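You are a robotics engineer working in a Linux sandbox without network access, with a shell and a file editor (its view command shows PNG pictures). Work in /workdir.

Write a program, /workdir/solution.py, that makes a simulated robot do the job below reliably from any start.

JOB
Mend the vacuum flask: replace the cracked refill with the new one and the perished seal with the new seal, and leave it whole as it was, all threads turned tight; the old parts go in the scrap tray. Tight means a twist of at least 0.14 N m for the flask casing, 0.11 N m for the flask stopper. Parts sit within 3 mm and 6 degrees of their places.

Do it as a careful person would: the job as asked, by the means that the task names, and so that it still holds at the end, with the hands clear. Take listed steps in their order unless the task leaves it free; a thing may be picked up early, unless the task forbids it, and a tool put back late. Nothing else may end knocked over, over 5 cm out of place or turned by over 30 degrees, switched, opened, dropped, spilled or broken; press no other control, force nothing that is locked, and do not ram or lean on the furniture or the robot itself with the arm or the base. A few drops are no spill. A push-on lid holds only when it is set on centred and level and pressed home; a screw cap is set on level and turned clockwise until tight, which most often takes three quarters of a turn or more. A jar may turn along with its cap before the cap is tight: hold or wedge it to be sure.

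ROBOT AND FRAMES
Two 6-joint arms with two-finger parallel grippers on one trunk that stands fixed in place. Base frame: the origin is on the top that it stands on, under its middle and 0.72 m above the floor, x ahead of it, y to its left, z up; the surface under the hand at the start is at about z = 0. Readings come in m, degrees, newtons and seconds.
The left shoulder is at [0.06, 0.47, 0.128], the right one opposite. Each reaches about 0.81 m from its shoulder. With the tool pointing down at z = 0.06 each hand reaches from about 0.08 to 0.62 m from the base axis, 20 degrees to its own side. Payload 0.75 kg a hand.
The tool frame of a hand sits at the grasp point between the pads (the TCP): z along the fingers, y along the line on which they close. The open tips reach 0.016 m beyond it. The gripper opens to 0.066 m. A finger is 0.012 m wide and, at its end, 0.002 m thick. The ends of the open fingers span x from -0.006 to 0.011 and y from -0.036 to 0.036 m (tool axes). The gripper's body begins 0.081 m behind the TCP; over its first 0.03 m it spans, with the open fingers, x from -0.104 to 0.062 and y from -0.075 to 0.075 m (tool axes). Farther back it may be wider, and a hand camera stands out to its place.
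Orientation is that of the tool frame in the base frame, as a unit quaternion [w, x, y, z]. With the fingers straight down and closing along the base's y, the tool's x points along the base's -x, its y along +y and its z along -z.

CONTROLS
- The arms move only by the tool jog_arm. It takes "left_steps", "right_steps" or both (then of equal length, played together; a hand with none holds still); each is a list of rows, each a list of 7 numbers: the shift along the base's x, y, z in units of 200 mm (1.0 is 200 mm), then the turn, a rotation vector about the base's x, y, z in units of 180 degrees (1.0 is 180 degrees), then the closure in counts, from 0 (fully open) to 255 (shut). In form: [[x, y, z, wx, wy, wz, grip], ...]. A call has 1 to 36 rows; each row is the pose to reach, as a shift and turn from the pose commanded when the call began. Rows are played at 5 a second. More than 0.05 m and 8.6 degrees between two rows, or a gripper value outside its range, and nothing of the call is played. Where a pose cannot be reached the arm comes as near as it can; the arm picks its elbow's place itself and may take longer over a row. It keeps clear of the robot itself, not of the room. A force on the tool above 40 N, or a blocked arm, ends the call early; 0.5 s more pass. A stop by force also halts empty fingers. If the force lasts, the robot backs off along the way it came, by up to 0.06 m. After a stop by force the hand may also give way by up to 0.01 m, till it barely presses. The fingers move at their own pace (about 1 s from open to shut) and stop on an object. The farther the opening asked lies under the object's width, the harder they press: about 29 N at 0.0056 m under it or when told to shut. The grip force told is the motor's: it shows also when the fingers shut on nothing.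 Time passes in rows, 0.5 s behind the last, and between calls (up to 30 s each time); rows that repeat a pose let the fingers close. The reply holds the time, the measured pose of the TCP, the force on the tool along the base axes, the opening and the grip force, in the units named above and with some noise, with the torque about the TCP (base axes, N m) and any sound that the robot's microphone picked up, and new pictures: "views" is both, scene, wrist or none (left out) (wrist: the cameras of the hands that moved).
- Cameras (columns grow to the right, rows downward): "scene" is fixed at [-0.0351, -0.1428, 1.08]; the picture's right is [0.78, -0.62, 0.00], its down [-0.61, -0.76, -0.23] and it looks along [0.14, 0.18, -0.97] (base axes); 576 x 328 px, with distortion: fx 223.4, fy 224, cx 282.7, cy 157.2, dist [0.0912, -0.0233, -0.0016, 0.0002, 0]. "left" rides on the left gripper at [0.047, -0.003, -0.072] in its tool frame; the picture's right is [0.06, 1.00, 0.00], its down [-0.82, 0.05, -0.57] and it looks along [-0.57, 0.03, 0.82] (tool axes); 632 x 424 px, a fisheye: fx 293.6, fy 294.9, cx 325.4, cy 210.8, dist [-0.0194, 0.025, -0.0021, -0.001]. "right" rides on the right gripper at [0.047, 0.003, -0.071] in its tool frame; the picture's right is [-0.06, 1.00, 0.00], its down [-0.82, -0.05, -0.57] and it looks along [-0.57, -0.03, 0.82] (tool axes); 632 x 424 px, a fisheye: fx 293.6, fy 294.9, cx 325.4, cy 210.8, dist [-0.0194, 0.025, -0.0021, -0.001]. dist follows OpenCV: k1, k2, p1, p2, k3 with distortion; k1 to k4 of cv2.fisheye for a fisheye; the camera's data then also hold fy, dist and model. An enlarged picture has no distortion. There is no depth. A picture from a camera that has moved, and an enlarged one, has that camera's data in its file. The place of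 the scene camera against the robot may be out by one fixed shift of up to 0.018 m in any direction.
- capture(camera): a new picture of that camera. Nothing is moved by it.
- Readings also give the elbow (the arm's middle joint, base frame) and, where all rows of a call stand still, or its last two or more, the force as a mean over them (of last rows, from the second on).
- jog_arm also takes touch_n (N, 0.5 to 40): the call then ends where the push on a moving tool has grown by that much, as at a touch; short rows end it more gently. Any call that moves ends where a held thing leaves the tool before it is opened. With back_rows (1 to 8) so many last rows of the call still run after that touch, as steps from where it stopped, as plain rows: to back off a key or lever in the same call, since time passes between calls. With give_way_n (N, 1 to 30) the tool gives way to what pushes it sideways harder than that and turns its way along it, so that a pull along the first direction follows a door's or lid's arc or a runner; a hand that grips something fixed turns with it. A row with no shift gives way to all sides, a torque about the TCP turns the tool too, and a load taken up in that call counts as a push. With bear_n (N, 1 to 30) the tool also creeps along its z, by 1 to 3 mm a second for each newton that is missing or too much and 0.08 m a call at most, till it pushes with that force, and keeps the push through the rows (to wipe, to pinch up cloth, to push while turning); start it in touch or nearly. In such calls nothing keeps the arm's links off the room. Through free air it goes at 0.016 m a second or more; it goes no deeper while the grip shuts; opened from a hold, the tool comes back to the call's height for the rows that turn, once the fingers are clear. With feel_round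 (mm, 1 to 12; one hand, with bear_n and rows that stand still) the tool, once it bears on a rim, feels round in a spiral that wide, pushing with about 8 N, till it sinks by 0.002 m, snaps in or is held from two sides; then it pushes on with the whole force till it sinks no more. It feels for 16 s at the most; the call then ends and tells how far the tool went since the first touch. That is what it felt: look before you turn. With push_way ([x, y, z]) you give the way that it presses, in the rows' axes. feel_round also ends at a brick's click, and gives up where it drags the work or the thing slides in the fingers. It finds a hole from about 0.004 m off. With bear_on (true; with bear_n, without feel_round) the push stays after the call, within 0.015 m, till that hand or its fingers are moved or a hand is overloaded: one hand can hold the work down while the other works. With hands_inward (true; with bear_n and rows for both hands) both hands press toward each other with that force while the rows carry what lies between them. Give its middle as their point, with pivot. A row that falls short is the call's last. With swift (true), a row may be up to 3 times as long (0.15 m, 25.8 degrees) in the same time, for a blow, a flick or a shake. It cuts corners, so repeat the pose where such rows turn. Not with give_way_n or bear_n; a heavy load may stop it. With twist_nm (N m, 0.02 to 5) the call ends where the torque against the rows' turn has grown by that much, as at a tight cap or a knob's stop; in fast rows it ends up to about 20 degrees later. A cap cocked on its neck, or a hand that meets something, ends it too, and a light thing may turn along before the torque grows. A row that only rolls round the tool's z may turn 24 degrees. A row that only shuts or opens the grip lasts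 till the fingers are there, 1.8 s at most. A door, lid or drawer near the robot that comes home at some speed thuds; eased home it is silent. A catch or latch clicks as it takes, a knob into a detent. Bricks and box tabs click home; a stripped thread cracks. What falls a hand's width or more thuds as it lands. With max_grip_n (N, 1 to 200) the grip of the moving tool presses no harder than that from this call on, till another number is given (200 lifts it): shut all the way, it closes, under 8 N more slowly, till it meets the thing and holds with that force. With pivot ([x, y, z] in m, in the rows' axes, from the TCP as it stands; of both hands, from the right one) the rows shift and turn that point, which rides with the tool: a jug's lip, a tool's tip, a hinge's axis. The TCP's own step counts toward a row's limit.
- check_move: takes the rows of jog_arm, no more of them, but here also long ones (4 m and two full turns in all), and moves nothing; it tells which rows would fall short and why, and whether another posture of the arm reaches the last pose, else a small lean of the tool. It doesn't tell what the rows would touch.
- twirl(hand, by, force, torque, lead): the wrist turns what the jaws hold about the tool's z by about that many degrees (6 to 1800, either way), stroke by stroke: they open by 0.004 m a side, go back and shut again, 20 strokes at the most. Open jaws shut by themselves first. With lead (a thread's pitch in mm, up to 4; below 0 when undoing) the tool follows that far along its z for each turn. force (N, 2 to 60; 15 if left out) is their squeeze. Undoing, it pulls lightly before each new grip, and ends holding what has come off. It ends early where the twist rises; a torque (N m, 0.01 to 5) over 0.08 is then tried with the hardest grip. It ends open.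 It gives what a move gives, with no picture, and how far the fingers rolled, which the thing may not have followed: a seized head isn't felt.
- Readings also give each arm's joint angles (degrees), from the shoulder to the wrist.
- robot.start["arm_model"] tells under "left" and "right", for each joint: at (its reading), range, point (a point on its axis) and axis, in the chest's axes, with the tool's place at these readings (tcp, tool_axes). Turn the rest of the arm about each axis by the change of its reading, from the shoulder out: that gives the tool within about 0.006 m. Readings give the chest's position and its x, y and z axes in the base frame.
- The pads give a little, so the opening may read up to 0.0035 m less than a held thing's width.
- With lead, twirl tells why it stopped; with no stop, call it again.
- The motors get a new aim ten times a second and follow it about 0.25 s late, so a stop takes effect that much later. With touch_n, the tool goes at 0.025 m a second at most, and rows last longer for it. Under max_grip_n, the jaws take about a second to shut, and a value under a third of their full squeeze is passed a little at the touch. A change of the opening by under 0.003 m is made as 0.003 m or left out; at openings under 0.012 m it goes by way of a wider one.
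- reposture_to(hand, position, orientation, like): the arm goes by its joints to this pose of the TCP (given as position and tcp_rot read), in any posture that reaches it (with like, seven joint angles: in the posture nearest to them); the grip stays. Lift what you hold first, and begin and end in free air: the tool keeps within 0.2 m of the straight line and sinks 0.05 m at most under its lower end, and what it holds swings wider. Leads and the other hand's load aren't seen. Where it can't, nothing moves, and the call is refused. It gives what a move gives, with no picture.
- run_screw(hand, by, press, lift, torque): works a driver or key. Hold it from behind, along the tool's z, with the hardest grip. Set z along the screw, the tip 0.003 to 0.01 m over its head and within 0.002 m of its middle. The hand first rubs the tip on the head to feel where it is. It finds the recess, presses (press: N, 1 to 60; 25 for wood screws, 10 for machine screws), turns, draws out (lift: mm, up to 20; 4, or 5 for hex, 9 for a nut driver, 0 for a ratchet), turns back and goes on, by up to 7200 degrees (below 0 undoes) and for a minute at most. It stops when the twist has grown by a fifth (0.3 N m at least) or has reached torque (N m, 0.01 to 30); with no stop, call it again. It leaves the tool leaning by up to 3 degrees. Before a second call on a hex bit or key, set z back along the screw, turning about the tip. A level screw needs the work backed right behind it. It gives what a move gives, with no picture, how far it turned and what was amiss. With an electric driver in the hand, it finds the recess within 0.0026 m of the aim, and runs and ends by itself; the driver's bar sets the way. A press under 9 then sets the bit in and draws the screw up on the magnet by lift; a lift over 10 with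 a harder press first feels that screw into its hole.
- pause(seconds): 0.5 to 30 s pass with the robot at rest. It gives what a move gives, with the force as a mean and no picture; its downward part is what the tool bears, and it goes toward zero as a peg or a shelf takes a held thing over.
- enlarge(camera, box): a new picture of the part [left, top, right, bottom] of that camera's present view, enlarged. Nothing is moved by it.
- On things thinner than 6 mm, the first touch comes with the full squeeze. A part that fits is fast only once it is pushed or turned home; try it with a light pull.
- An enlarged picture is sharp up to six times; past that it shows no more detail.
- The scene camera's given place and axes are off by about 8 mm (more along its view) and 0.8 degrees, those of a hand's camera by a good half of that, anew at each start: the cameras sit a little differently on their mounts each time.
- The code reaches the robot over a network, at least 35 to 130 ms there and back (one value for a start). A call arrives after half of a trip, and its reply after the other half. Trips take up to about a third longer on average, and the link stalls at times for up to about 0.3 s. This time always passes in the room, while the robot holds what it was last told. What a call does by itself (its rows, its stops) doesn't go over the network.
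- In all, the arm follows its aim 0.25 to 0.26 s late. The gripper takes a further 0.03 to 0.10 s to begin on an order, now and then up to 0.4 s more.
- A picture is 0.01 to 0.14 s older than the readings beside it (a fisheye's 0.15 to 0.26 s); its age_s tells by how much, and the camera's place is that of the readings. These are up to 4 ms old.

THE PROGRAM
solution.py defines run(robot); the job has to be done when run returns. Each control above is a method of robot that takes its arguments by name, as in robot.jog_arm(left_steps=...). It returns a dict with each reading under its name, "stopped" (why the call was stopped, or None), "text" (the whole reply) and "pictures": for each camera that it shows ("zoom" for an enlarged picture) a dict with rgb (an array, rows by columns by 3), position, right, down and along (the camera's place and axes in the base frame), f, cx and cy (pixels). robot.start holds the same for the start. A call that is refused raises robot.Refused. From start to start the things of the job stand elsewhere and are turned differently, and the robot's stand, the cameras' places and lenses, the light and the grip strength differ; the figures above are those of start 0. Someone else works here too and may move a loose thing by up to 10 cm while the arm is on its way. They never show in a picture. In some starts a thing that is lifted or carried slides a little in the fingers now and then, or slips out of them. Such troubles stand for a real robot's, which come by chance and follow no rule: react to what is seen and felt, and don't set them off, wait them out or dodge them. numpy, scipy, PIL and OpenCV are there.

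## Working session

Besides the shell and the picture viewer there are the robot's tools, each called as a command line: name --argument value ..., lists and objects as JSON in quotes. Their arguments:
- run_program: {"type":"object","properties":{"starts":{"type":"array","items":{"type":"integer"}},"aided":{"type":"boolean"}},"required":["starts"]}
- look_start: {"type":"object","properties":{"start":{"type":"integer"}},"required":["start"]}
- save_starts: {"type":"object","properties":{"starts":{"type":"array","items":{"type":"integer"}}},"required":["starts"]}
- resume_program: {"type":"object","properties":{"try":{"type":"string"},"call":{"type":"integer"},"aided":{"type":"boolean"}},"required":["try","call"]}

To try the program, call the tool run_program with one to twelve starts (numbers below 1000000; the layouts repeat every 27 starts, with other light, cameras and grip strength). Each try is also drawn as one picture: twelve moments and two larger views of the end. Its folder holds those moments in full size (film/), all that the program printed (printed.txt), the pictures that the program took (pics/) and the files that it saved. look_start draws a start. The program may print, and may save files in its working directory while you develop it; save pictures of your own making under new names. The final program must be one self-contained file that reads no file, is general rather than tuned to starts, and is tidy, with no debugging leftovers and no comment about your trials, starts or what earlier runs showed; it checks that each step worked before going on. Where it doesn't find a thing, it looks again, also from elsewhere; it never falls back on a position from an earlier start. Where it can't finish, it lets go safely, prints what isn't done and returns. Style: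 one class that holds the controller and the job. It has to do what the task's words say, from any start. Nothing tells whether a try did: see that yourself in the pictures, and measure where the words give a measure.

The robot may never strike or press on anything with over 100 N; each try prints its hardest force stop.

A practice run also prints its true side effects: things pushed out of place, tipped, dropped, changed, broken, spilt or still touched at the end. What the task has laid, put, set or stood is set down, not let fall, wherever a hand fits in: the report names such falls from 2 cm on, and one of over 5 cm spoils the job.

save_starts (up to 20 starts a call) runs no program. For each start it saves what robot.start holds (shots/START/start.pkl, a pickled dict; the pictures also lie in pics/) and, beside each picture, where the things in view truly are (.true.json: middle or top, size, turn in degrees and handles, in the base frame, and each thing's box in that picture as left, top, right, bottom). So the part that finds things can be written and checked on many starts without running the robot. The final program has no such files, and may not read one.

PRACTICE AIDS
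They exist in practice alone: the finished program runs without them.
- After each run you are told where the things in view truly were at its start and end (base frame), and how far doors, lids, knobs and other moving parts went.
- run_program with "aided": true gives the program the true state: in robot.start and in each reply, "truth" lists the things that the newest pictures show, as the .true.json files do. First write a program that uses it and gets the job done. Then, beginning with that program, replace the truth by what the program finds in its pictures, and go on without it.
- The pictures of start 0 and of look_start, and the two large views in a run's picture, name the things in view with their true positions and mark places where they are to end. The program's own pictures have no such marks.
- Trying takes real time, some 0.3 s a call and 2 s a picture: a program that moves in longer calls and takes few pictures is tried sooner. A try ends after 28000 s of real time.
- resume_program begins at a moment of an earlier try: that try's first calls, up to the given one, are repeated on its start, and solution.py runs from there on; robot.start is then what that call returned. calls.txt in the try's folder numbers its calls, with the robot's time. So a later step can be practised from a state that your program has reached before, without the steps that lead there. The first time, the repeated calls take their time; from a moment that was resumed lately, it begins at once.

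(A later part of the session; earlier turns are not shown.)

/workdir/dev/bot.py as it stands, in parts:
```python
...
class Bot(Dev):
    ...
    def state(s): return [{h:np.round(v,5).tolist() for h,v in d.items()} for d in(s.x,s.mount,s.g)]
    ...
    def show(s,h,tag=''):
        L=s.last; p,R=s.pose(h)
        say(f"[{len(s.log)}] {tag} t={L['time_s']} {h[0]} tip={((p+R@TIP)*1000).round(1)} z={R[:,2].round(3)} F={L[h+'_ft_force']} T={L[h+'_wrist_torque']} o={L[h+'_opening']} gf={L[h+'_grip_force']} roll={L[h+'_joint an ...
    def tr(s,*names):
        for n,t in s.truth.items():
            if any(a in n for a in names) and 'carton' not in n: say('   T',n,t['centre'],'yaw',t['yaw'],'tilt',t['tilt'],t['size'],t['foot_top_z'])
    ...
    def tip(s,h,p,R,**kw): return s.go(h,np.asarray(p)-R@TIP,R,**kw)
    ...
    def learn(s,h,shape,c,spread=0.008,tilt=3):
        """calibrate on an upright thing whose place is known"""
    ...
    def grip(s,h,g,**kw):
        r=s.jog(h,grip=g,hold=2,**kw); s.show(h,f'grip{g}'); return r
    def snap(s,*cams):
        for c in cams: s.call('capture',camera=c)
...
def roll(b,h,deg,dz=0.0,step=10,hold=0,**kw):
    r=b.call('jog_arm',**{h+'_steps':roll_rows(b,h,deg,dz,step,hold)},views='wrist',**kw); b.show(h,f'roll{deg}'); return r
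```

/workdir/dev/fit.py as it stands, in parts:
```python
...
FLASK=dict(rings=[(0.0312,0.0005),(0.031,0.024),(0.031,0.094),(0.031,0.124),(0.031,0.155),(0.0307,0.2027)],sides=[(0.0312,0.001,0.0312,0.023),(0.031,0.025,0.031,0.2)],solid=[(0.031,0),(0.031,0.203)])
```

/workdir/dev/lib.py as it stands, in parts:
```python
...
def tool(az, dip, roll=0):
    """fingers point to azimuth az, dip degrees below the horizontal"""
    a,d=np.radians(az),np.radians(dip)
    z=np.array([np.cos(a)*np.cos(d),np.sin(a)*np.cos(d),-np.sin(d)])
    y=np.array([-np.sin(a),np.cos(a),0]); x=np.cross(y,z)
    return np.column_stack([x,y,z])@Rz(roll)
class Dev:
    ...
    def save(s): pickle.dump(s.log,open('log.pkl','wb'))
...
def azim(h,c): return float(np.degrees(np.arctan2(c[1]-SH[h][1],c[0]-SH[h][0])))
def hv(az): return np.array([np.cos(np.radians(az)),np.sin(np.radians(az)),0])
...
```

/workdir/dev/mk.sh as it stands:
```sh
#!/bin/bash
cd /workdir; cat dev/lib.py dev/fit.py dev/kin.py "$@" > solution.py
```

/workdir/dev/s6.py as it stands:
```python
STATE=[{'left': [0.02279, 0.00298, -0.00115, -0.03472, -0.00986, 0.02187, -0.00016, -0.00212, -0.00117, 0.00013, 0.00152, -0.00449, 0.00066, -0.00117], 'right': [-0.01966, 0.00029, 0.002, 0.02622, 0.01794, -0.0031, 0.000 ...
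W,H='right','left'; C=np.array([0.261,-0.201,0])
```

```bash
cd /workdir; cat $(ls -d runs/* | tail -1)/out.txt
```

```text
[1] grip255 t=29.7 r tip=[ 260.6 -201.5  139.4] z=[-0.002 -0.006 -1.   ] F=[-0.5, 0.2, 4.2] T=[-0.06, 0.04, -0.05] o=0.0611 gf=33.3 roll=0.5
   T flask foot [0.261, -0.201, 0.018] yaw -80.0 tilt 0 [0.062, 0.062, 0.036] [0.0, 0.036]
   T flask casing [0.261, -0.201, 0.103] yaw -80.0 tilt 0 [0.062, 0.062, 0.158] [0.024, 0.182]
   T flask cup [0.261, -0.201, 0.179] yaw -80.0 tilt 0 [0.062, 0.062, 0.048] [0.155, 0.203]
[2] roll-30 t=31.6 r tip=[ 264.3 -203.3  139.6] z=[ 0.002 -0.005 -1.   ] F=[1.8, 1.4, 6.2] T=[-0.22, -0.23, -0.06] o=0.0611 gf=32.7 roll=-29.1
   T flask foot [0.264, -0.203, 0.018] yaw -50.0 tilt 0 [0.062, 0.062, 0.036] [0.0, 0.036]
   T flask casing [0.264, -0.203, 0.103] yaw -50.0 tilt 0 [0.062, 0.062, 0.158] [0.024, 0.182]
   T flask cup [0.265, -0.203, 0.179] yaw -50.0 tilt 0 [0.062, 0.062, 0.048] [0.155, 0.203]
[3] roll-30 t=33.4 r tip=[ 266.5 -201.2  139.2] z=[ 0.005  0.005 -1.   ] F=[1.6, -0.2, 11.7] T=[-0.13, -0.11, -0.17] o=0.0611 gf=32.8 roll=-58.7
   T flask foot [0.267, -0.2, 0.018] yaw -21.0 tilt 0 [0.062, 0.062, 0.036] [0.0, 0.036]
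   T flask casing [0.267, -0.2, 0.103] yaw -21.0 tilt 0 [0.062, 0.062, 0.158] [0.024, 0.182]
   T flask cup [0.267, -0.2, 0.179] yaw -21.0 tilt 0 [0.062, 0.062, 0.048] [0.155, 0.203]
[4] roll-30 t=35.1 r tip=[ 267.2 -197.1  138.6] z=[ 0.014  0.023 -1.   ] F=[-0.5, 0.8, 19.3] T=[0.01, 0.03, -0.25] o=0.0611 gf=32.9 roll=-87.9
   T flask foot [0.268, -0.196, 0.018] yaw 8.0 tilt 0 [0.062, 0.062, 0.036] [0.0, 0.036]
   T flask casing [0.268, -0.196, 0.103] yaw 8.0 tilt 0 [0.062, 0.062, 0.158] [0.024, 0.182]
   T flask cup [0.267, -0.197, 0.179] yaw 8.0 tilt 0 [0.062, 0.062, 0.048] [0.155, 0.203]
[5] roll-30 t=36.9 r tip=[ 270.5 -194.5  133.1] z=[ 0.038  0.029 -0.999] F=[1.3, 1.7, 25.4] T=[-0.25, 0.11, -0.27] o=0.0614 gf=33.0 roll=-117.1
   T flask foot [0.271, -0.194, 0.018] yaw 36.0 tilt 0 [0.062, 0.062, 0.036] [0.0, 0.036]
   T flask casing [0.271, -0.194, 0.103] yaw 36.0 tilt 0 [0.062, 0.062, 0.158] [0.024, 0.182]
   T flask cup [0.271, -0.194, 0.179] yaw 36.0 tilt 0 [0.062, 0.062, 0.048] [0.154, 0.203]
[6]  t=38.5 r tip=[ 270.4 -194.6  132.7] z=[ 0.038  0.027 -0.999] F=[0.5, 0.6, 26.4] T=[-0.27, 0.1, -0.11] o=0.0612 gf=32.9 roll=-118.1
```

```bash
cd /workdir; cat > dev/e9.py <<'E'
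def run(robot):
    b=Bot(robot,STATE); c=C
    azh=azim(H,c)-22; Rh=tool(azh,30)
    b.tip(H,c-0.3*hv(azh)+[0,0,0.3],tool(azh,75))
    b.tip(H,c-0.15*hv(azh)+[0,0,0.10],Rh); b.learn(H,FLASK,c)
    b.tip(H,c-0.06*hv(azh)+[0,0,0.03],Rh,tol=0.001); b.learn(H,FLASK,c,0.003,1)
    b.tip(H,c-0.03*hv(azh)+[0,0,0.015],Rh,tol=0.001); b.show(H); b.learn(H,FLASK,c,0.003,1)
    b.tip(H,c+0.004*hv(azh)+[0,0,0.013],Rh,tol=0.001,step=0.008); b.show(H); b.snap(H); b.tr('flask')
    b.grip(H,255,views='wrist'); b.tr('flask')
    b.grip(W,255,views='wrist'); b.tr('flask')
    print(b.state(),len(b.log))
    for k in range(5):
        roll(b,W,-30,step=5); b.show(H); b.snap(H); b.tr('flask ')
    b.save()
E
dev/mk.sh dev/bot.py dev/s6.py dev/e9.py
```

```text
(no output)
```

resume_program --try "runs/011_start6" --call 35 --aided true

```text
start 6: the program ran to its end; ended at 64 s after 35 calls; force stops 0; side effects: vac foot is still touched; vac casing is still touched; picture: runs/013_start6/film.png
truly, at the start (base frame, m): flask foot middle [0.261, -0.201, 0.018], turned -80.0 degrees; new refill middle [0.036, -0.119, 0.073], turned 7.0 degrees; new seal middle [0.146, -0.128, 0.006], turned 79.0 degrees; flask casing middle [0.261, -0.201, 0.103], turned -80.0 degrees; flask cup middle [0.261, -0.201, 0.179], turned -80.0 degrees; scrap tray top [0.052, 0.253, 0.004], turned -110.0 degrees; mug middle [0.5, -0.32, 0.048], turned 110.0 degrees; leaflet middle [0.371, 0.253, 0.133], turned -105.0 degrees; carton of flask cups middle [0.49, -0.55, 0.045], turned -85.0 degrees
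truly, at the end (base frame, m): flask foot middle [0.264, -0.201, 0.019], turned -81.0 degrees; new refill middle [0.036, -0.119, 0.073], turned 7.0 degrees; new seal middle [0.146, -0.128, 0.006], turned 79.0 degrees; flask casing middle [0.268, -0.204, 0.105], turned 66.0 degrees; flask cup middle [0.271, -0.206, 0.181], turned 66.0 degrees; scrap tray top [0.052, 0.253, 0.004], turned -110.0 degrees; mug middle [0.5, -0.32, 0.048], turned 110.0 degrees; carton of flask cups middle [0.49, -0.55, 0.045], turned -85.0 degrees
[{'left': [0.02165, 0.00089, 0.01499, -0.03697, -0.00358, 0.02445, 0.00056, -0.00437, 0.00172, -0.00046, -0.00036, 0.00028, 0.01695, -0.00157], 'right': [-0.01966, 0.00029, 0.002, 0.02622, 0.01794, -0.0031, 0.00075, -0.00128, -1e-05, 0.00042, 0.00066, -0.00151, 8e-05, 7e-05]}, {'left': [0.00067, -0.00106, -0.00539], 'right': [-0.00663, 0.0028, -0.00086]}, {'left': 255, 'right': 255}] 25
```

```bash
cd /workdir; r=$(ls runs | tail -1); cut -c1-170 runs/$r/out.txt | sed 's/\[0.062, 0.062, 0.[0-9]*\]//'; head -3 runs/$r/calls.txt;  wc -l runs/$r/calls.txt
```

```text
learn left [ 3.  -0.4  6.8] [-0.5  1.2] 0.68
learn left [-0.9  1.3 -1.3] [-0.15  0.09] 0.73
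[17]  t=46.5 l tip=[ 263.9 -171.5   14.4] z=[-0.083 -0.863 -0.499] F=[-0.2, 1.3, 1.0] T=[-0.02, 0.0, 0.07] o=0.066 gf=0.0 roll=-109.8
learn left [-0.   1.2  0.4] [-0.03  0.44] 0.84
[22]  t=51.1 l tip=[ 260.4 -205.5   13.5] z=[-0.079 -0.862 -0.501] F=[-2.3, 5.1, 2.3] T=[-0.05, 0.09, -0.09] o=0.066 gf=0.0 roll=-97.4
   T flask foot [0.261, -0.201, 0.018] yaw -80.0 tilt 0  [0.0, 0.036]
   T flask casing [0.261, -0.201, 0.103] yaw -80.0 tilt 0  [0.024, 0.182]
   T flask cup [0.261, -0.201, 0.179] yaw -80.0 tilt 0  [0.155, 0.203]
[24] grip255 t=52.6 l tip=[ 260.2 -206.    13.2] z=[-0.078 -0.862 -0.5  ] F=[-1.7, 5.7, 3.0] T=[0.07, -0.04, -0.03] o=0.0607 gf=32.8 roll=-97.5
   T flask foot [0.261, -0.201, 0.018] yaw -80.0 tilt 0  [0.0, 0.036]
   T flask casing [0.261, -0.201, 0.103] yaw -80.0 tilt 0  [0.024, 0.182]
   T flask cup [0.261, -0.201, 0.179] yaw -80.0 tilt 0  [0.155, 0.203]
[25] grip255 t=54.0 r tip=[ 260.1 -202.   137.8] z=[-0.006 -0.01  -1.   ] F=[-0.4, -0.3, 3.7] T=[-0.17, 0.09, 0.04] o=0.0611 gf=32.9 roll=0.5
   T flask foot [0.261, -0.201, 0.018] yaw -80.0 tilt 0  [0.0, 0.036]
   T flask casing [0.261, -0.201, 0.103] yaw -80.0 tilt 0  [0.024, 0.182]
   T flask cup [0.261, -0.201, 0.179] yaw -80.0 tilt 0  [0.155, 0.203]
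[26] roll-30 t=55.9 r tip=[ 261.7 -202.5  138. ] z=[-0.007 -0.007 -1.   ] F=[-0.1, -1.3, 6.7] T=[-0.19, -0.19, -0.07] o=0.0611 gf=32.9 roll=-29.0
[26]  t=55.9 l tip=[ 260.4 -206.3   13.3] z=[-0.08  -0.863 -0.498] F=[-1.2, 6.1, 4.1] T=[0.06, 0.02, 0.06] o=0.0607 gf=33.1 roll=-97.1
   T flask foot [0.261, -0.201, 0.018] yaw -79.0 tilt 0  [0.0, 0.036]
   T flask casing [0.262, -0.201, 0.103] yaw -50.0 tilt 1  [0.024, 0.183]
   T flask cup [0.262, -0.201, 0.179] yaw -50.0 tilt 1  [0.155, 0.204]
[28] roll-30 t=57.8 r tip=[ 263.  -202.3  138.4] z=[-0.011 -0.003 -1.   ] F=[0.5, 0.1, 5.7] T=[-0.01, -0.47, 0.0] o=0.0611 gf=33.2 roll=-60.1
[28]  t=57.8 l tip=[ 261.1 -206.2   13.5] z=[-0.079 -0.864 -0.497] F=[-0.9, 3.1, 3.3] T=[-0.03, 0.15, 0.02] o=0.0607 gf=32.5 roll=-97.1
   T flask foot [0.261, -0.201, 0.018] yaw -79.0 tilt 1  [0.0, 0.037]
   T flask casing [0.262, -0.201, 0.104] yaw -19.0 tilt 1  [0.024, 0.183]
   T flask cup [0.264, -0.201, 0.18] yaw -19.0 tilt 1  [0.155, 0.204]
[30] roll-30 t=59.7 r tip=[ 265.7 -203.9  139.1] z=[-0.019 -0.001 -1.   ] F=[-0.4, -1.6, 5.0] T=[0.25, -0.01, -0.56] o=0.0611 gf=33.2 roll=-86.5
[30]  t=59.7 l tip=[ 261.5 -206.2   13.5] z=[-0.078 -0.863 -0.498] F=[-1.4, 2.1, -0.3] T=[-0.61, -0.14, 0.43] o=0.0608 gf=33.4 roll=-97.6
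   T flask foot [0.262, -0.201, 0.019] yaw -79.0 tilt 2  [0.0, 0.038]
   T flask casing [0.264, -0.202, 0.104] yaw 6.0 tilt 2  [0.024, 0.185]
   T flask cup [0.267, -0.203, 0.18] yaw 6.0 tilt 2  [0.155, 0.206]
[32] roll-30 t=61.6 r tip=[ 272.3 -206.6  140.5] z=[-0.015 -0.001 -1.   ] F=[0.5, -6.1, 2.5] T=[0.77, -0.31, -0.32] o=0.0611 gf=33.0 roll=-118.3
[32]  t=61.6 l tip=[ 262.4 -206.1   13.1] z=[-0.075 -0.864 -0.497] F=[-2.7, 6.3, 0.7] T=[-1.37, -0.19, 0.48] o=0.0612 gf=32.6 roll=-98.2
   T flask foot [0.263, -0.202, 0.02] yaw -80.0 tilt 4  [-0.001, 0.041]
   T flask casing [0.269, -0.204, 0.106] yaw 36.0 tilt 4  [0.024, 0.188]
   T flask cup [0.274, -0.207, 0.181] yaw 36.0 tilt 4  [0.154, 0.209]
[34] roll-30 t=63.5 r tip=[ 270.8 -205.2  140.8] z=[-0.022 -0.004 -1.   ] F=[-0.1, -6.8, 4.8] T=[0.35, -0.14, -0.34] o=0.0613 gf=33.1 roll=-148.3
[34]  t=63.5 l tip=[ 263.9 -205.3   12.1] z=[-0.074 -0.864 -0.498] F=[-1.4, 4.3, 1.2] T=[-0.8, -0.28, 0.41] o=0.0609 gf=33.1 roll=-98.5
   T flask foot [0.264, -0.201, 0.019] yaw -81.0 tilt 3  [-0.001, 0.04]
   T flask casing [0.268, -0.204, 0.105] yaw 66.0 tilt 3  [0.025, 0.186]
   T flask cup [0.271, -0.206, 0.181] yaw 66.0 tilt 3  [0.156, 0.207]
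1 0.1 s enlarge
2 0.2 s enlarge
3 2.5 s jog_arm
70 runs/013_start6/calls.txt
```

```bash
cd /workdir; ls; ls dev runs; cat dev/mk.sh; cat dev/lib.py dev/kin.py
```

```text
dev
look.sh
mont.py
out.txt
pics
runs
shots
solution.py
start0
t1.py
t2.py
t3.py
t4.py
t5.py
t6.py
t7.py
t8.py
tools_sum.py
v
dev:
bot.py
e1.py
e2.py
e3.py
e4.py
e5.py
e6.py
e7.py
e8.py
e9.py
fit.py
kin.py
lib.py
mk.sh
s6.py

runs:
002_start1
004_start9
005_start16
006_start16
007_start16
008_start16
009_start16
009_start43
009_start70
010_start16
011_start6
012_start6
013_start6
#!/bin/bash
cd /workdir; cat dev/lib.py dev/fit.py dev/kin.py "$@" > solution.py
import numpy as np, cv2, pickle, time
from scipy.spatial.transform import Rotation as Rot
np.set_printoptions(precision=4, suppress=True, linewidth=200)
def unit(v):
    v=np.asarray(v,float); return v/np.linalg.norm(v)
def q2R(q): return Rot.from_quat([q[1],q[2],q[3],q[0]]).as_matrix()
def R2q(R):
    q=Rot.from_matrix(R).as_quat(); return [float(q[3]),float(q[0]),float(q[1]),float(q[2])]
def rv(v): return Rot.from_rotvec(v).as_matrix()
def Rz(d): return rv([0,0,np.radians(d)])
def tool(az, dip, roll=0):
    """fingers point to azimuth az, dip degrees below the horizontal"""
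    a,d=np.radians(az),np.radians(dip)
    z=np.array([np.cos(a)*np.cos(d),np.sin(a)*np.cos(d),-np.sin(d)])
    y=np.array([-np.sin(a),np.cos(a),0]); x=np.cross(y,z)
    return np.column_stack([x,y,z])@Rz(roll)
class Dev:
    def __init__(s, robot):
        s.r=robot; s.last=dict(robot.start); s.g={'left':0,'right':0}; s.log=[]
        s.truth={}
        s.note(robot.start)
    def note(s,rep):
        for k,v in rep.items():
            if k!='pictures': s.last[k]=v
        for t in rep.get('truth') or []:
            if 'centre' in t: s.truth[t['name']]=t
        return rep
    def call(s,name,**kw):
        rep=getattr(s.r,name)(**kw); s.note(rep)
        s.log.append((name,kw,{k:v for k,v in rep.items() if k!='pictures'},{c:{k:v for k,v in p.items() if k!='rgb'} for c,p in (rep.get('pictures') or {}).items()}))
        return rep
    def save(s): pickle.dump(s.log,open('log.pkl','wb'))
    def pos(s,h): return np.array(s.last[h+'_position'])
    def rot(s,h): return q2R(s.last[h+'_tcp_rot'])
    def show(s,h,tag=''):
        L=s.last
        print(f"[{len(s.log)}] {tag} t={L['time_s']} {h[0]} p={s.pos(h)} z={s.rot(h)[:,2].round(3)} F={L[h+'_ft_force']} T={L[h+'_wrist_torque']} o={L[h+'_opening']} gf={L[h+'_grip_force']} q={L[h+'_joint angles']} st={L.get('stopped')}")
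    def rows(s,h,d,w,grip=None,step=0.03,ang=7,hold=0,n=None):
        g=s.g[h] if grip is None else grip
        d=np.asarray(d,float); w=np.asarray(w,float)
        n=n or max(1,int(np.ceil(max(np.linalg.norm(d)/step,np.degrees(np.linalg.norm(w))/ang))))
        R=[[*(d*k/n/0.2),*(w*k/n/np.pi),g] for k in range(1,n+1)]
        R+= [R[-1]]*hold
        s.g[h]=g
        return [[float(x) for x in r] for r in R]
    def jog(s,h,d=(0,0,0),w=(0,0,0),grip=None,step=0.03,ang=7,hold=0,n=None,views='none',**kw):
        return s.call('jog_arm',**{h+'_steps':s.rows(h,d,w,grip,step,ang,hold,n)},views=views,**kw)
    def goto(s,h,p,R=None,**kw):
        w=Rot.from_matrix(R@s.rot(h).T).as_rotvec() if R is not None else np.zeros(3)
        return s.jog(h,np.asarray(p)-s.pos(h),w,**kw)
    def err(s,h,p,R):
        return (s.pos(h)-p)*1000, np.degrees(Rot.from_matrix(s.rot(h)@R.T).as_rotvec())
    def tr(s,*names):
        for n,t in s.truth.items():
            if not names or any(a in n for a in names): print('   T',n,t['centre'],'yaw',t['yaw'],'tilt',t['tilt'],t['size'],t['foot_top_z'])
CAM={'left':np.array([0.047,-0.003,-0.072]),'right':np.array([0.047,0.003,-0.071])}
SH={'left':np.array([0.06,0.47,0.128]),'right':np.array([0.06,-0.47,0.128])}
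def azim(h,c): return float(np.degrees(np.arctan2(c[1]-SH[h][1],c[0]-SH[h][0])))
def hv(az): return np.array([np.cos(np.radians(az)),np.sin(np.radians(az)),0])
class View:
    def __init__(s,p):
        s.rgb=p.get('rgb'); s.o=np.array(p['position'],float)
        M=np.column_stack([p['right'],p['down'],p['along']]); u,_,vt=np.linalg.svd(M); s.R=u@vt
        s.f=p['f']; s.fy=p.get('fy',p['f']); s.cx=p['cx']; s.cy=p['cy']; s.model=p.get('model'); s.dist=np.array(p.get('dist',[0]*5),float)
    def project(s,P):
        c=(np.asarray(P,float)-s.o)@s.R
        x,y,z=c[...,0],c[...,1],c[...,2]
        if s.model=='fisheye':
            r=np.hypot(x,y)+1e-12; t=np.arctan2(r,z); k=s.dist; t2=t*t
            d=t*(1+t2*(k[0]+t2*(k[1]+t2*(k[2]+t2*k[3]))))/r
            u,v=x*d,y*d
        else:
            z=np.maximum(z,1e-4); u,v=x/z,y/z
            if s.model:
                k1,k2,p1,p2,k3=s.dist; r2=u*u+v*v; g=1+r2*(k1+r2*(k2+r2*k3))
                u,v=u*g+2*p1*u*v+p2*(r2+2*u*u),v*g+p1*(r2+2*v*v)+2*p2*u*v
        return np.stack([s.f*u+s.cx,s.fy*v+s.cy],-1)
    def ray(s,px):
        px=np.asarray(px,float); u=(px[...,0]-s.cx)/s.f; v=(px[...,1]-s.cy)/s.fy
        if s.model=='fisheye':
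            d=np.hypot(u,v)+1e-12; t=d.copy(); k=s.dist
            for _ in range(8):
                t2=t*t; t=d/(1+t2*(k[0]+t2*(k[1]+t2*(k[2]+t2*k[3]))))
            c=np.stack([u/d*np.sin(t),v/d*np.sin(t),np.cos(t)],-1)
        else:
            x,y=u,v
            if s.model:
                k1,k2,p1,p2,k3=s.dist
                for _ in range(12):
                    r2=x*x+y*y; g=1+r2*(k1+r2*(k2+r2*k3))
                    x,y=(u-2*p1*x*y-p2*(r2+2*x*x))/g,(v-p1*(r2+2*y*y)-2*p2*x*y)/g
            c=np.stack([x,y,np.ones_like(x)],-1); c/=np.linalg.norm(c,axis=-1,keepdims=True)
        return c@s.R.T
def zoom_at(b,cam,P,half):
    v=View(b.call('capture',camera=cam)['pictures'][cam]); u=v.project(P)
    H,W=v.rgb.shape[:2]
    box=[int(max(0,u[0]-half)),int(max(0,u[1]-half)),int(min(W,u[0]+half)),int(min(H,u[1]+half))]
    return b.call('enlarge',camera=cam,box=box)
L1=np.hypot(0.3,0.05955); D1=np.arctan2(0.05955,0.3); L2=0.3; L3=0.1997
SIGN={'left':np.array([-1,1,1,-1,1,-1.]),'right':np.ones(6)}
def Ry(a): return rv([0,a,0])
def Rzr(a): return rv([0,0,a])
def six(q): return np.radians(np.delete(np.array(q,float),2))
def fk(h,q,full=False):
    q=q*SIGN[h]; R0=Rzr(q[0]); e=SH[h]+R0@Ry(q[1]+D1)@[0,0,L1]; R1=R0@Ry(q[1]+q[2]); w=e+R1@[0,0,L2]
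    R2=R1@Rzr(q[3]); R3=R2@Ry(q[4]); R=R3@Rzr(q[5]); p=w+R[:,2]*L3
    if full: return p,R,np.array([SH[h],SH[h],e,w,w,w]),np.array([R0[:,2],R0[:,1],R0[:,1],R1[:,2],R2[:,1],R[:,2]])*SIGN[h][:,None]
    return p,R
def ik(h,p,R,like=None):
    w=p-R[:,2]*L3-SH[h]; q1=np.arctan2(w[1],w[0]); r=np.hypot(w[0],w[1]); d=np.linalg.norm(w)
    c=(d*d-L1*L1-L2*L2)/(2*L1*L2)
    if abs(c)>1: return None
    b=np.arccos(c); a=np.arctan2(r,w[2])-np.arctan2(L2*np.sin(b),L1+L2*np.cos(b))
    q2=a-D1; q3=b+D1; M=(Rzr(q1)@Ry(q2+q3)).T@R
    sols=[]
    for s in(1,-1):
        q5=s*np.arccos(np.clip(M[2,2],-1,1)); q4=np.arctan2(s*M[1,2],s*M[0,2]); q6=np.arctan2(s*M[2,1],-s*M[2,0])
        sols.append(np.array([q1,q2,q3,q4,q5,q6])*SIGN[h])
    like=np.array([0,0,0,0,1,0.]) if like is None else like
    return min(sols,key=lambda q:np.abs(q-like)[3:].sum())
```

```bash
cd /workdir; cat dev/fit.py dev/bot.py dev/s6.py; cat look.sh mont.py
```

```text
from scipy.optimize import least_squares
def frame(axis):
    a=unit(axis); u=unit(np.cross(a,[1,0,0] if abs(a[0])<0.9 else [0,1,0])); return u,np.cross(a,u),a
def outline(shape,base,axis,eye,n=48):
    """points and tangents of the visible rims and flanks; ids tell the feature"""
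    u,v,a=frame(axis); e=eye-base; ez=e@a; er=np.hypot(e@u,e@v); ph=np.arctan2(e@v,e@u)
    P=[];T=[];I=[]
    th=ph+np.linspace(0,2*np.pi,n,endpoint=False)+np.pi/n
    rad=np.outer(np.cos(th),u)+np.outer(np.sin(th),v); tan=np.outer(-np.sin(th),u)+np.outer(np.cos(th),v)
    for k,(r,z) in enumerate(shape['rings']):
        P.append(base+r*rad+z*a); T.append(tan); I.append(np.full(n,k))
    for k,(r0,z0,r1,z1) in enumerate(shape['sides']):
        c=(r0+(r1-r0)/(z1-z0)*(ez-z0))/max(er,1e-6)
        m=max(3,int((z1-z0)/0.004)); t=(np.arange(m)+0.5)/m
        for sg in(-1,1):
            an=ph+sg*np.arccos(np.clip(c,-1,1)); d=np.cos(an)*u+np.sin(an)*v
            P.append(base+np.outer(r0+(r1-r0)*t,d)+np.outer(z0+(z1-z0)*t,a)); T.append(np.tile(unit((r1-r0)*d+(z1-z0)*a),(m,1)))
            I.append(np.full(m,100+k if abs(c)<0.98 else -1))
    return np.vstack(P),np.vstack(T),np.concatenate(I)
def hidden(shape,base,axis,eye,P,slack=0.0006):
    a=unit(axis); d=eye-P; d/=np.linalg.norm(d,axis=1,keepdims=True)
    s=np.concatenate([np.arange(0.001,0.02,0.001),np.arange(0.02,0.22,0.002)])
    Q=P[:,None]+d[:,None]*s[None,:,None]-base; z=Q@a; r=np.sqrt(np.maximum((Q*Q).sum(-1)-z*z,0))
    pr=np.array(shape['solid']); lim=np.interp(z,pr[:,1],pr[:,0],left=-1,right=-1)
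    return ((r<lim-slack)&(z<pr[-1,1]-slack)&(z>pr[0,1]+slack)).any(1)
def prep(rgb,sig=0.8):
    return cv2.GaussianBlur(np.sqrt(rgb.astype(np.float32)/255),(0,0),sig)
def sample(img,xy):
    return cv2.remap(img,xy[...,0].astype(np.float32),xy[...,1].astype(np.float32),cv2.INTER_LINEAR,borderMode=cv2.BORDER_REPLICATE)
def normals(view,P,T):
    p=view.project(P); t=view.project(P+T*1e-4)-p; t/=np.linalg.norm(t,axis=1,keepdims=True)+1e-12
    return p,np.stack([-t[:,1],t[:,0]],1),t
def search(img,p,nrm,t,reach):
    s=np.arange(-reach-1,reach+1.01,0.5)
    prof=sum(sample(img,p[:,None]+s[None,:,None]*nrm[:,None]+k*t[:,None]) for k in(-2,-1,0,1,2))/5
    g=np.linalg.norm(prof[:,4:]-prof[:,:-4],axis=-1); s=s[2:-2]
    peak=np.zeros_like(g,bool); peak[:,1:-1]=(g[:,1:-1]>=g[:,:-2])&(g[:,1:-1]>g[:,2:])
    sc=np.where(peak,np.minimum(g,0.12+0.1*g)*np.exp(-0.5*(s/(0.7*reach))**2),0); k=np.clip(sc.argmax(1),1,len(s)-2); i=np.arange(len(p))
    a,b_,c=g[i,k-1],g[i,k],g[i,k+1]; off=s[k]+0.5*np.clip(0.5*(a-c)/np.minimum(a-2*b_+c,-1e-9),-1,1)
    return off,np.where(sc[i,k]>0,b_,0)
def fit(views,shape,base,axis,reaches=(20,12,8,5,3,2),free_tilt=True,extra=None,draw=None):
    """extra: (function(params)->shape, x0)"""
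    imgs=[prep(v.rgb) for v in views]
    base=np.array(base,float); u,v_,a=frame(axis)
    x=np.zeros(5+(len(extra[1]) if extra else 0))
    def pose(x): return base+x[:3]*1e-3, unit(a+(x[3]*u+x[4]*v_)*0.01), (extra[0](extra[1]+x[5:]*1e-3) if extra else shape)
    for reach in reaches:
        B,A,S=pose(x); obs=[]
        for V,img in zip(views,imgs):
            P,T,I=outline(S,B,A,V.o); p,nrm,t=normals(V,P,T); H,W=img.shape[:2]
            ok=(I>=0)&~hidden(S,B,A,V.o,P)&(p[:,0]>3)&(p[:,1]>3)&(p[:,0]<W-4)&(p[:,1]<H-4)
            off,g=search(img,p,nrm,t,reach); vis=ok.copy(); ok&=g>0.025
            obs.append((ok,p+off[:,None]*nrm,nrm,I,vis))
        def res(x):
            B,A,S=pose(x); out=[]
            for V,(ok,q,nrm,I,vis) in zip(views,obs):
                P=outline(S,B,A,V.o)[0]
                if len(P)!=len(ok): P=np.resize(P,(len(ok),3))
                out.append(((V.project(P[ok])-q[ok])*nrm[ok]).sum(1))
            out.append(x[3:5]*(0.01 if free_tilt else 1000)); out.append(x[5:]*0.01)
            return np.concatenate(out)
        x=least_squares(res,x,loss='cauchy',f_scale=max(0.5,reach/5),max_nfev=15).x
    r=res(x); B,A,S=pose(x)
    info=dict(n=len(r),inl=float((np.abs(r)<1).sum()/max(1,sum(o[4].sum() for o in obs))),shape=(extra[1]+x[5:]*1e-3) if extra else None)
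    if draw is not None:
        for V,(ok,q,nrm,I,vis) in zip(views,obs):
            im=cv2.cvtColor(V.rgb,cv2.COLOR_RGB2BGR).copy(); p=V.project(outline(S,B,A,V.o)[0])
            for k in np.nonzero(vis)[0]:
                good=ok[k] and abs((p[k]-q[k])@nrm[k])<1
                cv2.circle(im,(int(round(p[k,0]*8)),int(round(p[k,1]*8))),10,(0,255,0) if good else (255,0,255),-1,cv2.LINE_AA,3)
            draw.append(im)
    return B,A,info
def loadview(path):
    import json
    p=json.load(open(path.replace('.png','.json'))); p['rgb']=cv2.cvtColor(cv2.imread(path),cv2.COLOR_BGR2RGB); return View(p)
MOUNT={'left':(np.array([0.0472,-0.0028,-0.0715]),np.array([[0.060,0.9982,0.0],[-0.8174,0.0492,-0.574],[-0.573,0.0344,0.8188]]).T),
       'right':(np.array([0.0472,0.0028,-0.0715]),np.array([[-0.060,0.9982,0.0],[-0.8174,-0.0492,-0.574],[-0.573,-0.0344,0.8188]]).T)}
FINGER=np.array([[14.05,23.15,-46.7],[5,1.6,0],[5,0,0],[-5,0,0],[-21.9,4.8,-46.5]])*1e-3
def finger_edges(w,tip):
    P=[];T=[]
    for sg in(-1,1):
        F=(FINGER+[0,w/2,0])*[1,sg,1]+tip
        for a,b,ts in((1,0,np.linspace(0.03,0.5,12)),(2,3,np.linspace(0.12,0.88,8)),(3,4,np.linspace(0.03,0.7,14))):
            P.append(F[a]+np.outer(ts,F[b]-F[a])); T.append(np.tile(unit(F[b]-F[a])*sg*(-1 if a==1 else 1),(len(ts),1)))
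    return np.vstack(P),np.vstack(T)
def fit_tip(view,w,tip0=(0.002,0,0.016),draw=None):
    """view is in tool axes; returns the tip's middle"""
    img=prep(view.rgb); gray=img.mean(-1); k=view.f/293
    P0,T=finger_edges(w,np.zeros(3)); tip0=np.array(tip0)
    g=np.stack(np.meshgrid(*[np.arange(-8,8.1,1)*1e-3]*3,indexing='ij'),-1).reshape(-1,3)+tip0
    p,nrm,t=normals(view,P0+tip0,T)
    q=view.project(P0[None]+g[:,None])
    sc=np.clip(sample(gray,q+nrm*2*k)-sample(gray,q-nrm*2*k),-0.1,0.15).mean(1)
    x=np.r_[g[sc.argmax()]*1e3,0,0]
    def pts(x): return (P0+x[:3]*1e-3-view.o)@rv([x[3]*1e-2,0,x[4]*1e-2])+view.o
    for reach in(4*k,2.5*k,2*k):
        p,nrm,t=normals(view,pts(x),T); off,gr=search(img,p,nrm,t,reach); ok=gr>0.04; q=p+off[:,None]*nrm
        res=lambda x: np.r_[((view.project(pts(x))-q)*nrm).sum(1)[ok],x[3:]*0.5]
        x=least_squares(res,x,loss='cauchy',f_scale=0.5).x
    r=res(x)
    mid=(x[:3]*1e-3-view.o)@rv([x[3]*1e-2,0,x[4]*1e-2])+view.o
    return mid,x[3:],(np.abs(r[:-2])<0.7).sum()/len(P0),sc.max()
def toolview(pic,h):
    v=View(pic); v.o,v.R=MOUNT[h]; return v
def coarse(view,shape,base,axis,pivot_z,spread,tilt,rounds=((12,1.0),(7,0.5),(4,0.25),(2.5,0.1)),n=900):
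    rng=np.random.default_rng(0); base=np.array(base,float); axis=unit(axis)
    img=prep(view.rgb,1.5); H,W=img.shape[:2]
    u,v,a=frame(axis); piv=base+a*pivot_z
    P,T,I=outline(shape,base,a,view.o,32); ok=(I>=0)&~hidden(shape,base,a,view.o,P); P,T=P[ok],T[ok]
    p,nrm,t=normals(view,P,T); sd=np.array([spread]*3+[np.radians(tilt)]*2)
    px=view.f/np.linalg.norm(piv-view.o)*spread
    best=np.zeros((1,5))
    for d,s in rounds:
        d=max(1.5,min(d*view.f/600,px*s*0.6))
        X=best[rng.integers(len(best),size=n)]+rng.normal(size=(n,5))*sd*s; X[:len(best)]=best
        w=X[:,3:4]*u+X[:,4:5]*v
        Q=P[None]+X[:,None,:3]+np.cross(w[:,None],(P-piv)[None]); q=view.project(Q)
        g=np.linalg.norm(sample(img,q+nrm*d)-sample(img,q-nrm*d),axis=-1)
        sc=np.minimum(g,0.2).mean(1)-0.001*((X/sd)**2).sum(1)
        best=X[np.argsort(-sc)[:12]]
    x=best[0]; A=unit(a+np.cross(x[3]*u+x[4]*v,a))
    return piv+x[:3]-A*pivot_z,A
FLASK=dict(rings=[(0.0312,0.0005),(0.031,0.024),(0.031,0.094),(0.031,0.124),(0.031,0.155),(0.0307,0.2027)],sides=[(0.0312,0.001,0.0312,0.023),(0.031,0.025,0.031,0.2)],solid=[(0.031,0),(0.031,0.203)])
TIP=np.array([0.0025,0,0.016]); UP=np.array([0,0,1.])
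PRIOR=np.r_[np.radians([1.5,0.7,0.7,3,3,2]),[0.004]*3,np.radians([0.3,0.3]),np.radians([0.5]*3)]
def true_pose(h,q,x):
    p,R=fk(h,q+x[:6]); B=rv([x[9],x[10],0]); return B@(p-SH[h])+SH[h]+x[6:9],B@R
def read_joints(h,p,R,x,like):
    B=rv([x[9],x[10],0]); q=ik(h,B.T@(np.asarray(p,float)-SH[h]-x[6:9])+SH[h],B.T@R,like+x[:6]); return None if q is None else q-x[:6]
def hull(shape,B,A):
    u,v,a=frame(A); r=max(p[0] for p in shape['solid'])
    return [B+a*z+r*(u*np.cos(t)+v*np.sin(t)) for z in(shape['solid'][0][1],shape['solid'][-1][1]) for t in np.arange(8)*np.pi/4]
OUT=open('out.txt','w')
def say(*a): print(*a,file=OUT,flush=True)
class Bot(Dev):
    def __init__(s,robot,state=None):
        super().__init__(robot); s.x={h:np.zeros(14) for h in SH}; s.mount={h:np.zeros(3) for h in SH}; s.obs={h:[] for h in SH}; s.k=0
        if state: s.x,s.mount,s.g=({h:(np.array(v) if k<2 else v) for h,v in d.items()} for k,d in enumerate(state))
    def state(s): return [{h:np.round(v,5).tolist() for h,v in d.items()} for d in(s.x,s.mount,s.g)]
    def call(s,name,**kw):
        r=super().call(name,**kw)
        odd=[x for x in r['text'].split('\n') if not x.startswith(('left_','right_','chest','time_s','left joints','right joints','truth')) and 'times; it has' not in x and x.strip() and x!='taken']
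        if odd: say(f'   !! [{len(s.log)}]',name,odd)
        return r
    def show(s,h,tag=''):
        L=s.last; p,R=s.pose(h)
        say(f"[{len(s.log)}] {tag} t={L['time_s']} {h[0]} tip={((p+R@TIP)*1000).round(1)} z={R[:,2].round(3)} F={L[h+'_ft_force']} T={L[h+'_wrist_torque']} o={L[h+'_opening']} gf={L[h+'_grip_force']} roll={L[h+'_joint angles'][6]}")
    def tr(s,*names):
        for n,t in s.truth.items():
            if any(a in n for a in names) and 'carton' not in n: say('   T',n,t['centre'],'yaw',t['yaw'],'tilt',t['tilt'],t['size'],t['foot_top_z'])
    def q(s,h): return ik(h,s.pos(h),s.rot(h),six(s.last[h+'_joint angles']))
    def pose(s,h): return true_pose(h,s.q(h),s.x[h])
    def go(s,h,p,R,tol=None,tries=6,**kw):
        P,Q=fk(h,read_joints(h,p,R,s.x[h],s.q(h))); r=s.goto(h,P,Q,**kw)
        if tol:
            for k in range(tries):
                d=P-s.pos(h); w=Rot.from_matrix(Q@s.rot(h).T).as_rotvec()
                if np.linalg.norm(d)<tol and np.linalg.norm(w)<0.012: break
                r=s.jog(h,0.7*d,0.7*w)
        return r
    def tip(s,h,p,R,**kw): return s.go(h,np.asarray(p)-R@TIP,R,**kw)
    def campose(s,h,q,x):
        p,R=true_pose(h,q,x); return p+R@(MOUNT[h][0]+s.mount[h]),R@rv(x[11:14])@MOUNT[h][1]
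    def nominal(s,h):
        v=View(dict(position=[0,0,0],right=[1,0,0],down=[0,1,0],along=[0,0,1],f=293.6,fy=294.9,cx=325.4,cy=210.8,dist=[-0.0194,0.025,-0.0021,-0.001],model='fisheye'))
        v.o,v.R=s.campose(h,s.q(h),s.x[h]); return v
    def zoom(s,h,pts,margin=20):
        s.call('pause',seconds=0.5)
        n=s.nominal(h); q=n.project(np.array(pts)); lo=np.maximum(q.min(0)-margin,0); hi=np.minimum(q.max(0)+margin,[632,424])
        v=View(s.call('enlarge',camera=h,box=[int(lo[0]),int(lo[1]),int(hi[0]),int(hi[1])])['pictures']['zoom']); v.o,v.R=n.o,n.R; return v
    def calibrate(s,h):
        pic=s.call('enlarge',camera=h,box=[170,90,480,290])['pictures']['zoom']
        tip,r,inl,sc=fit_tip(toolview(pic,h),s.last[h+'_opening'])
        s.mount[h]=TIP-tip; say('calib',h,(s.mount[h]*1000).round(1),r.round(2),inl)
    def learn(s,h,shape,c,spread=0.008,tilt=3):
        """calibrate on an upright thing whose place is known"""
        v=s.zoom(h,hull(shape,c,UP),35); top=shape['solid'][-1][1]
        B,A=coarse(v,shape,c,UP,top,spread,tilt); dr=[]
        B,A,info=fit([v],shape,B,A,reaches=(8,5,3,2),draw=dr); s.k+=1; cv2.imwrite(f'fit{s.k:02d}.png',dr[0])
        s.obs[h].append((s.q(h),(B-v.o)@v.R,A@v.R,np.array(c),top))
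        def res(x):
            out=[x/PRIOR]
            for k,(q,Bc,Ac,c,top) in enumerate(s.obs[h]):
                o,R=s.campose(h,q,x); a=R@Ac; w=3 if k==len(s.obs[h])-1 else 1
                out+=[w*(o+R@Bc+a*top*0.8-c-UP*top*0.8)/0.0007,w*a[:2]/0.004]
            return np.concatenate(out)
        s.x[h]=least_squares(res,s.x[h],x_scale=PRIOR).x
        say('learn',h,((B+A*top-c-UP*top)*1000).round(1),np.degrees(A[:2]).round(2),round(info['inl'],2))
    def grip(s,h,g,**kw):
        r=s.jog(h,grip=g,hold=2,**kw); s.show(h,f'grip{g}'); return r
    def snap(s,*cams):
        for c in cams: s.call('capture',camera=c)
def roll_rows(b,h,deg,dz=0.0,step=10,hold=0,grip=None):
    a=b.pose(h)[1][:,2]; a=b.rot(h)[:,2]; n=int(np.ceil(abs(deg)/step)); g=b.g[h]=b.g[h] if grip is None else grip
    rows=[[0,0,float(dz*k/n/0.2),*map(float,a*deg*k/n/180),g] for k in range(1,n+1)]
    return rows+[rows[-1]]*hold
def roll(b,h,deg,dz=0.0,step=10,hold=0,**kw):
    r=b.call('jog_arm',**{h+'_steps':roll_rows(b,h,deg,dz,step,hold)},views='wrist',**kw); b.show(h,f'roll{deg}'); return r
STATE=[{'left': [0.02279, 0.00298, -0.00115, -0.03472, -0.00986, 0.02187, -0.00016, -0.00212, -0.00117, 0.00013, 0.00152, -0.00449, 0.00066, -0.00117], 'right': [-0.01966, 0.00029, 0.002, 0.02622, 0.01794, -0.0031, 0.00075, -0.00128, -1e-05, 0.00042, 0.00066, -0.00151, 8e-05, 7e-05]}, {'left': [0.00067, -0.00106, -0.00539], 'right': [-0.00663, 0.0028, -0.00086]}, {'left': 0, 'right': 0}]
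W,H='right','left'; C=np.array([0.261,-0.201,0])
#!/bin/bash
# look.sh run cols scale files...
cd /workdir; r=$1; c=$2; s=$3; shift 3
python3 - "$r" "$c" "$s" "$@" <<'P'
import sys,glob
from mont import mont
r,c,s=sys.argv[1:4]; fs=[f for p in sys.argv[4:] for f in sorted(glob.glob(f'runs/{r}/{p}'))]
mont(fs,int(c),'v/a.png',float(s),labels=[f.split('/')[-1] for f in fs])
P
import sys, cv2, numpy as np
def mont(paths, cols, out, scale=1.0, labels=None):
    ims=[cv2.imread(p) if isinstance(p,str) else p for p in paths]
    h=max(i.shape[0] for i in ims); w=max(i.shape[1] for i in ims)
    rows=(len(ims)+cols-1)//cols
    M=np.zeros((rows*h,cols*w,3),np.uint8)
    for k,i in enumerate(ims):
        i=i.copy()
        lab=labels[k] if labels else (paths[k][-28:] if isinstance(paths[k],str) else str(k))
        cv2.putText(i,str(lab),(4,14),0,0.45,(0,255,255),1)
        M[(k//cols)*h:(k//cols)*h+i.shape[0],(k%cols)*w:(k%cols)*w+i.shape[1]]=i
    if scale!=1: M=cv2.resize(M,None,fx=scale,fy=scale,interpolation=cv2.INTER_AREA)
    cv2.imwrite(out,M)
if __name__=='__main__':
    mont(sys.argv[3:],int(sys.argv[2]),sys.argv[1])
def plot(panels,out,W=1300,H=130):
    cols=[(0,0,0),(0,0,255),(0,160,0),(255,0,0),(200,0,200),(0,160,200)]; ims=[]
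    for title,series in panels:
        im=np.full((H,W,3),255,np.uint8); lo=min(np.min(s) for s in series); hi=max(np.max(s) for s in series)+1e-9
        y0=int(H-8-(0-lo)/(hi-lo)*(H-16)); cv2.line(im,(0,y0),(W,y0),(200,200,200),1)
        for s,c in zip(series,cols):
            pts=np.stack([np.linspace(60,W-5,len(s)),H-8-(np.array(s)-lo)/(hi-lo)*(H-16)],1).astype(np.int32)
            cv2.polylines(im,[pts],False,c,1,cv2.LINE_AA)
            for p in pts: cv2.circle(im,tuple(map(int,p)),2,c,-1)
        for t,y in((f'{hi:.2f}',12),(title,H//2),(f'{lo:.2f}',H-4)): cv2.putText(im,t,(2,y),0,0.4,(0,0,0),1)
        im[-1]=0; ims.append(im)
    cv2.imwrite(out,np.vstack(ims))
```

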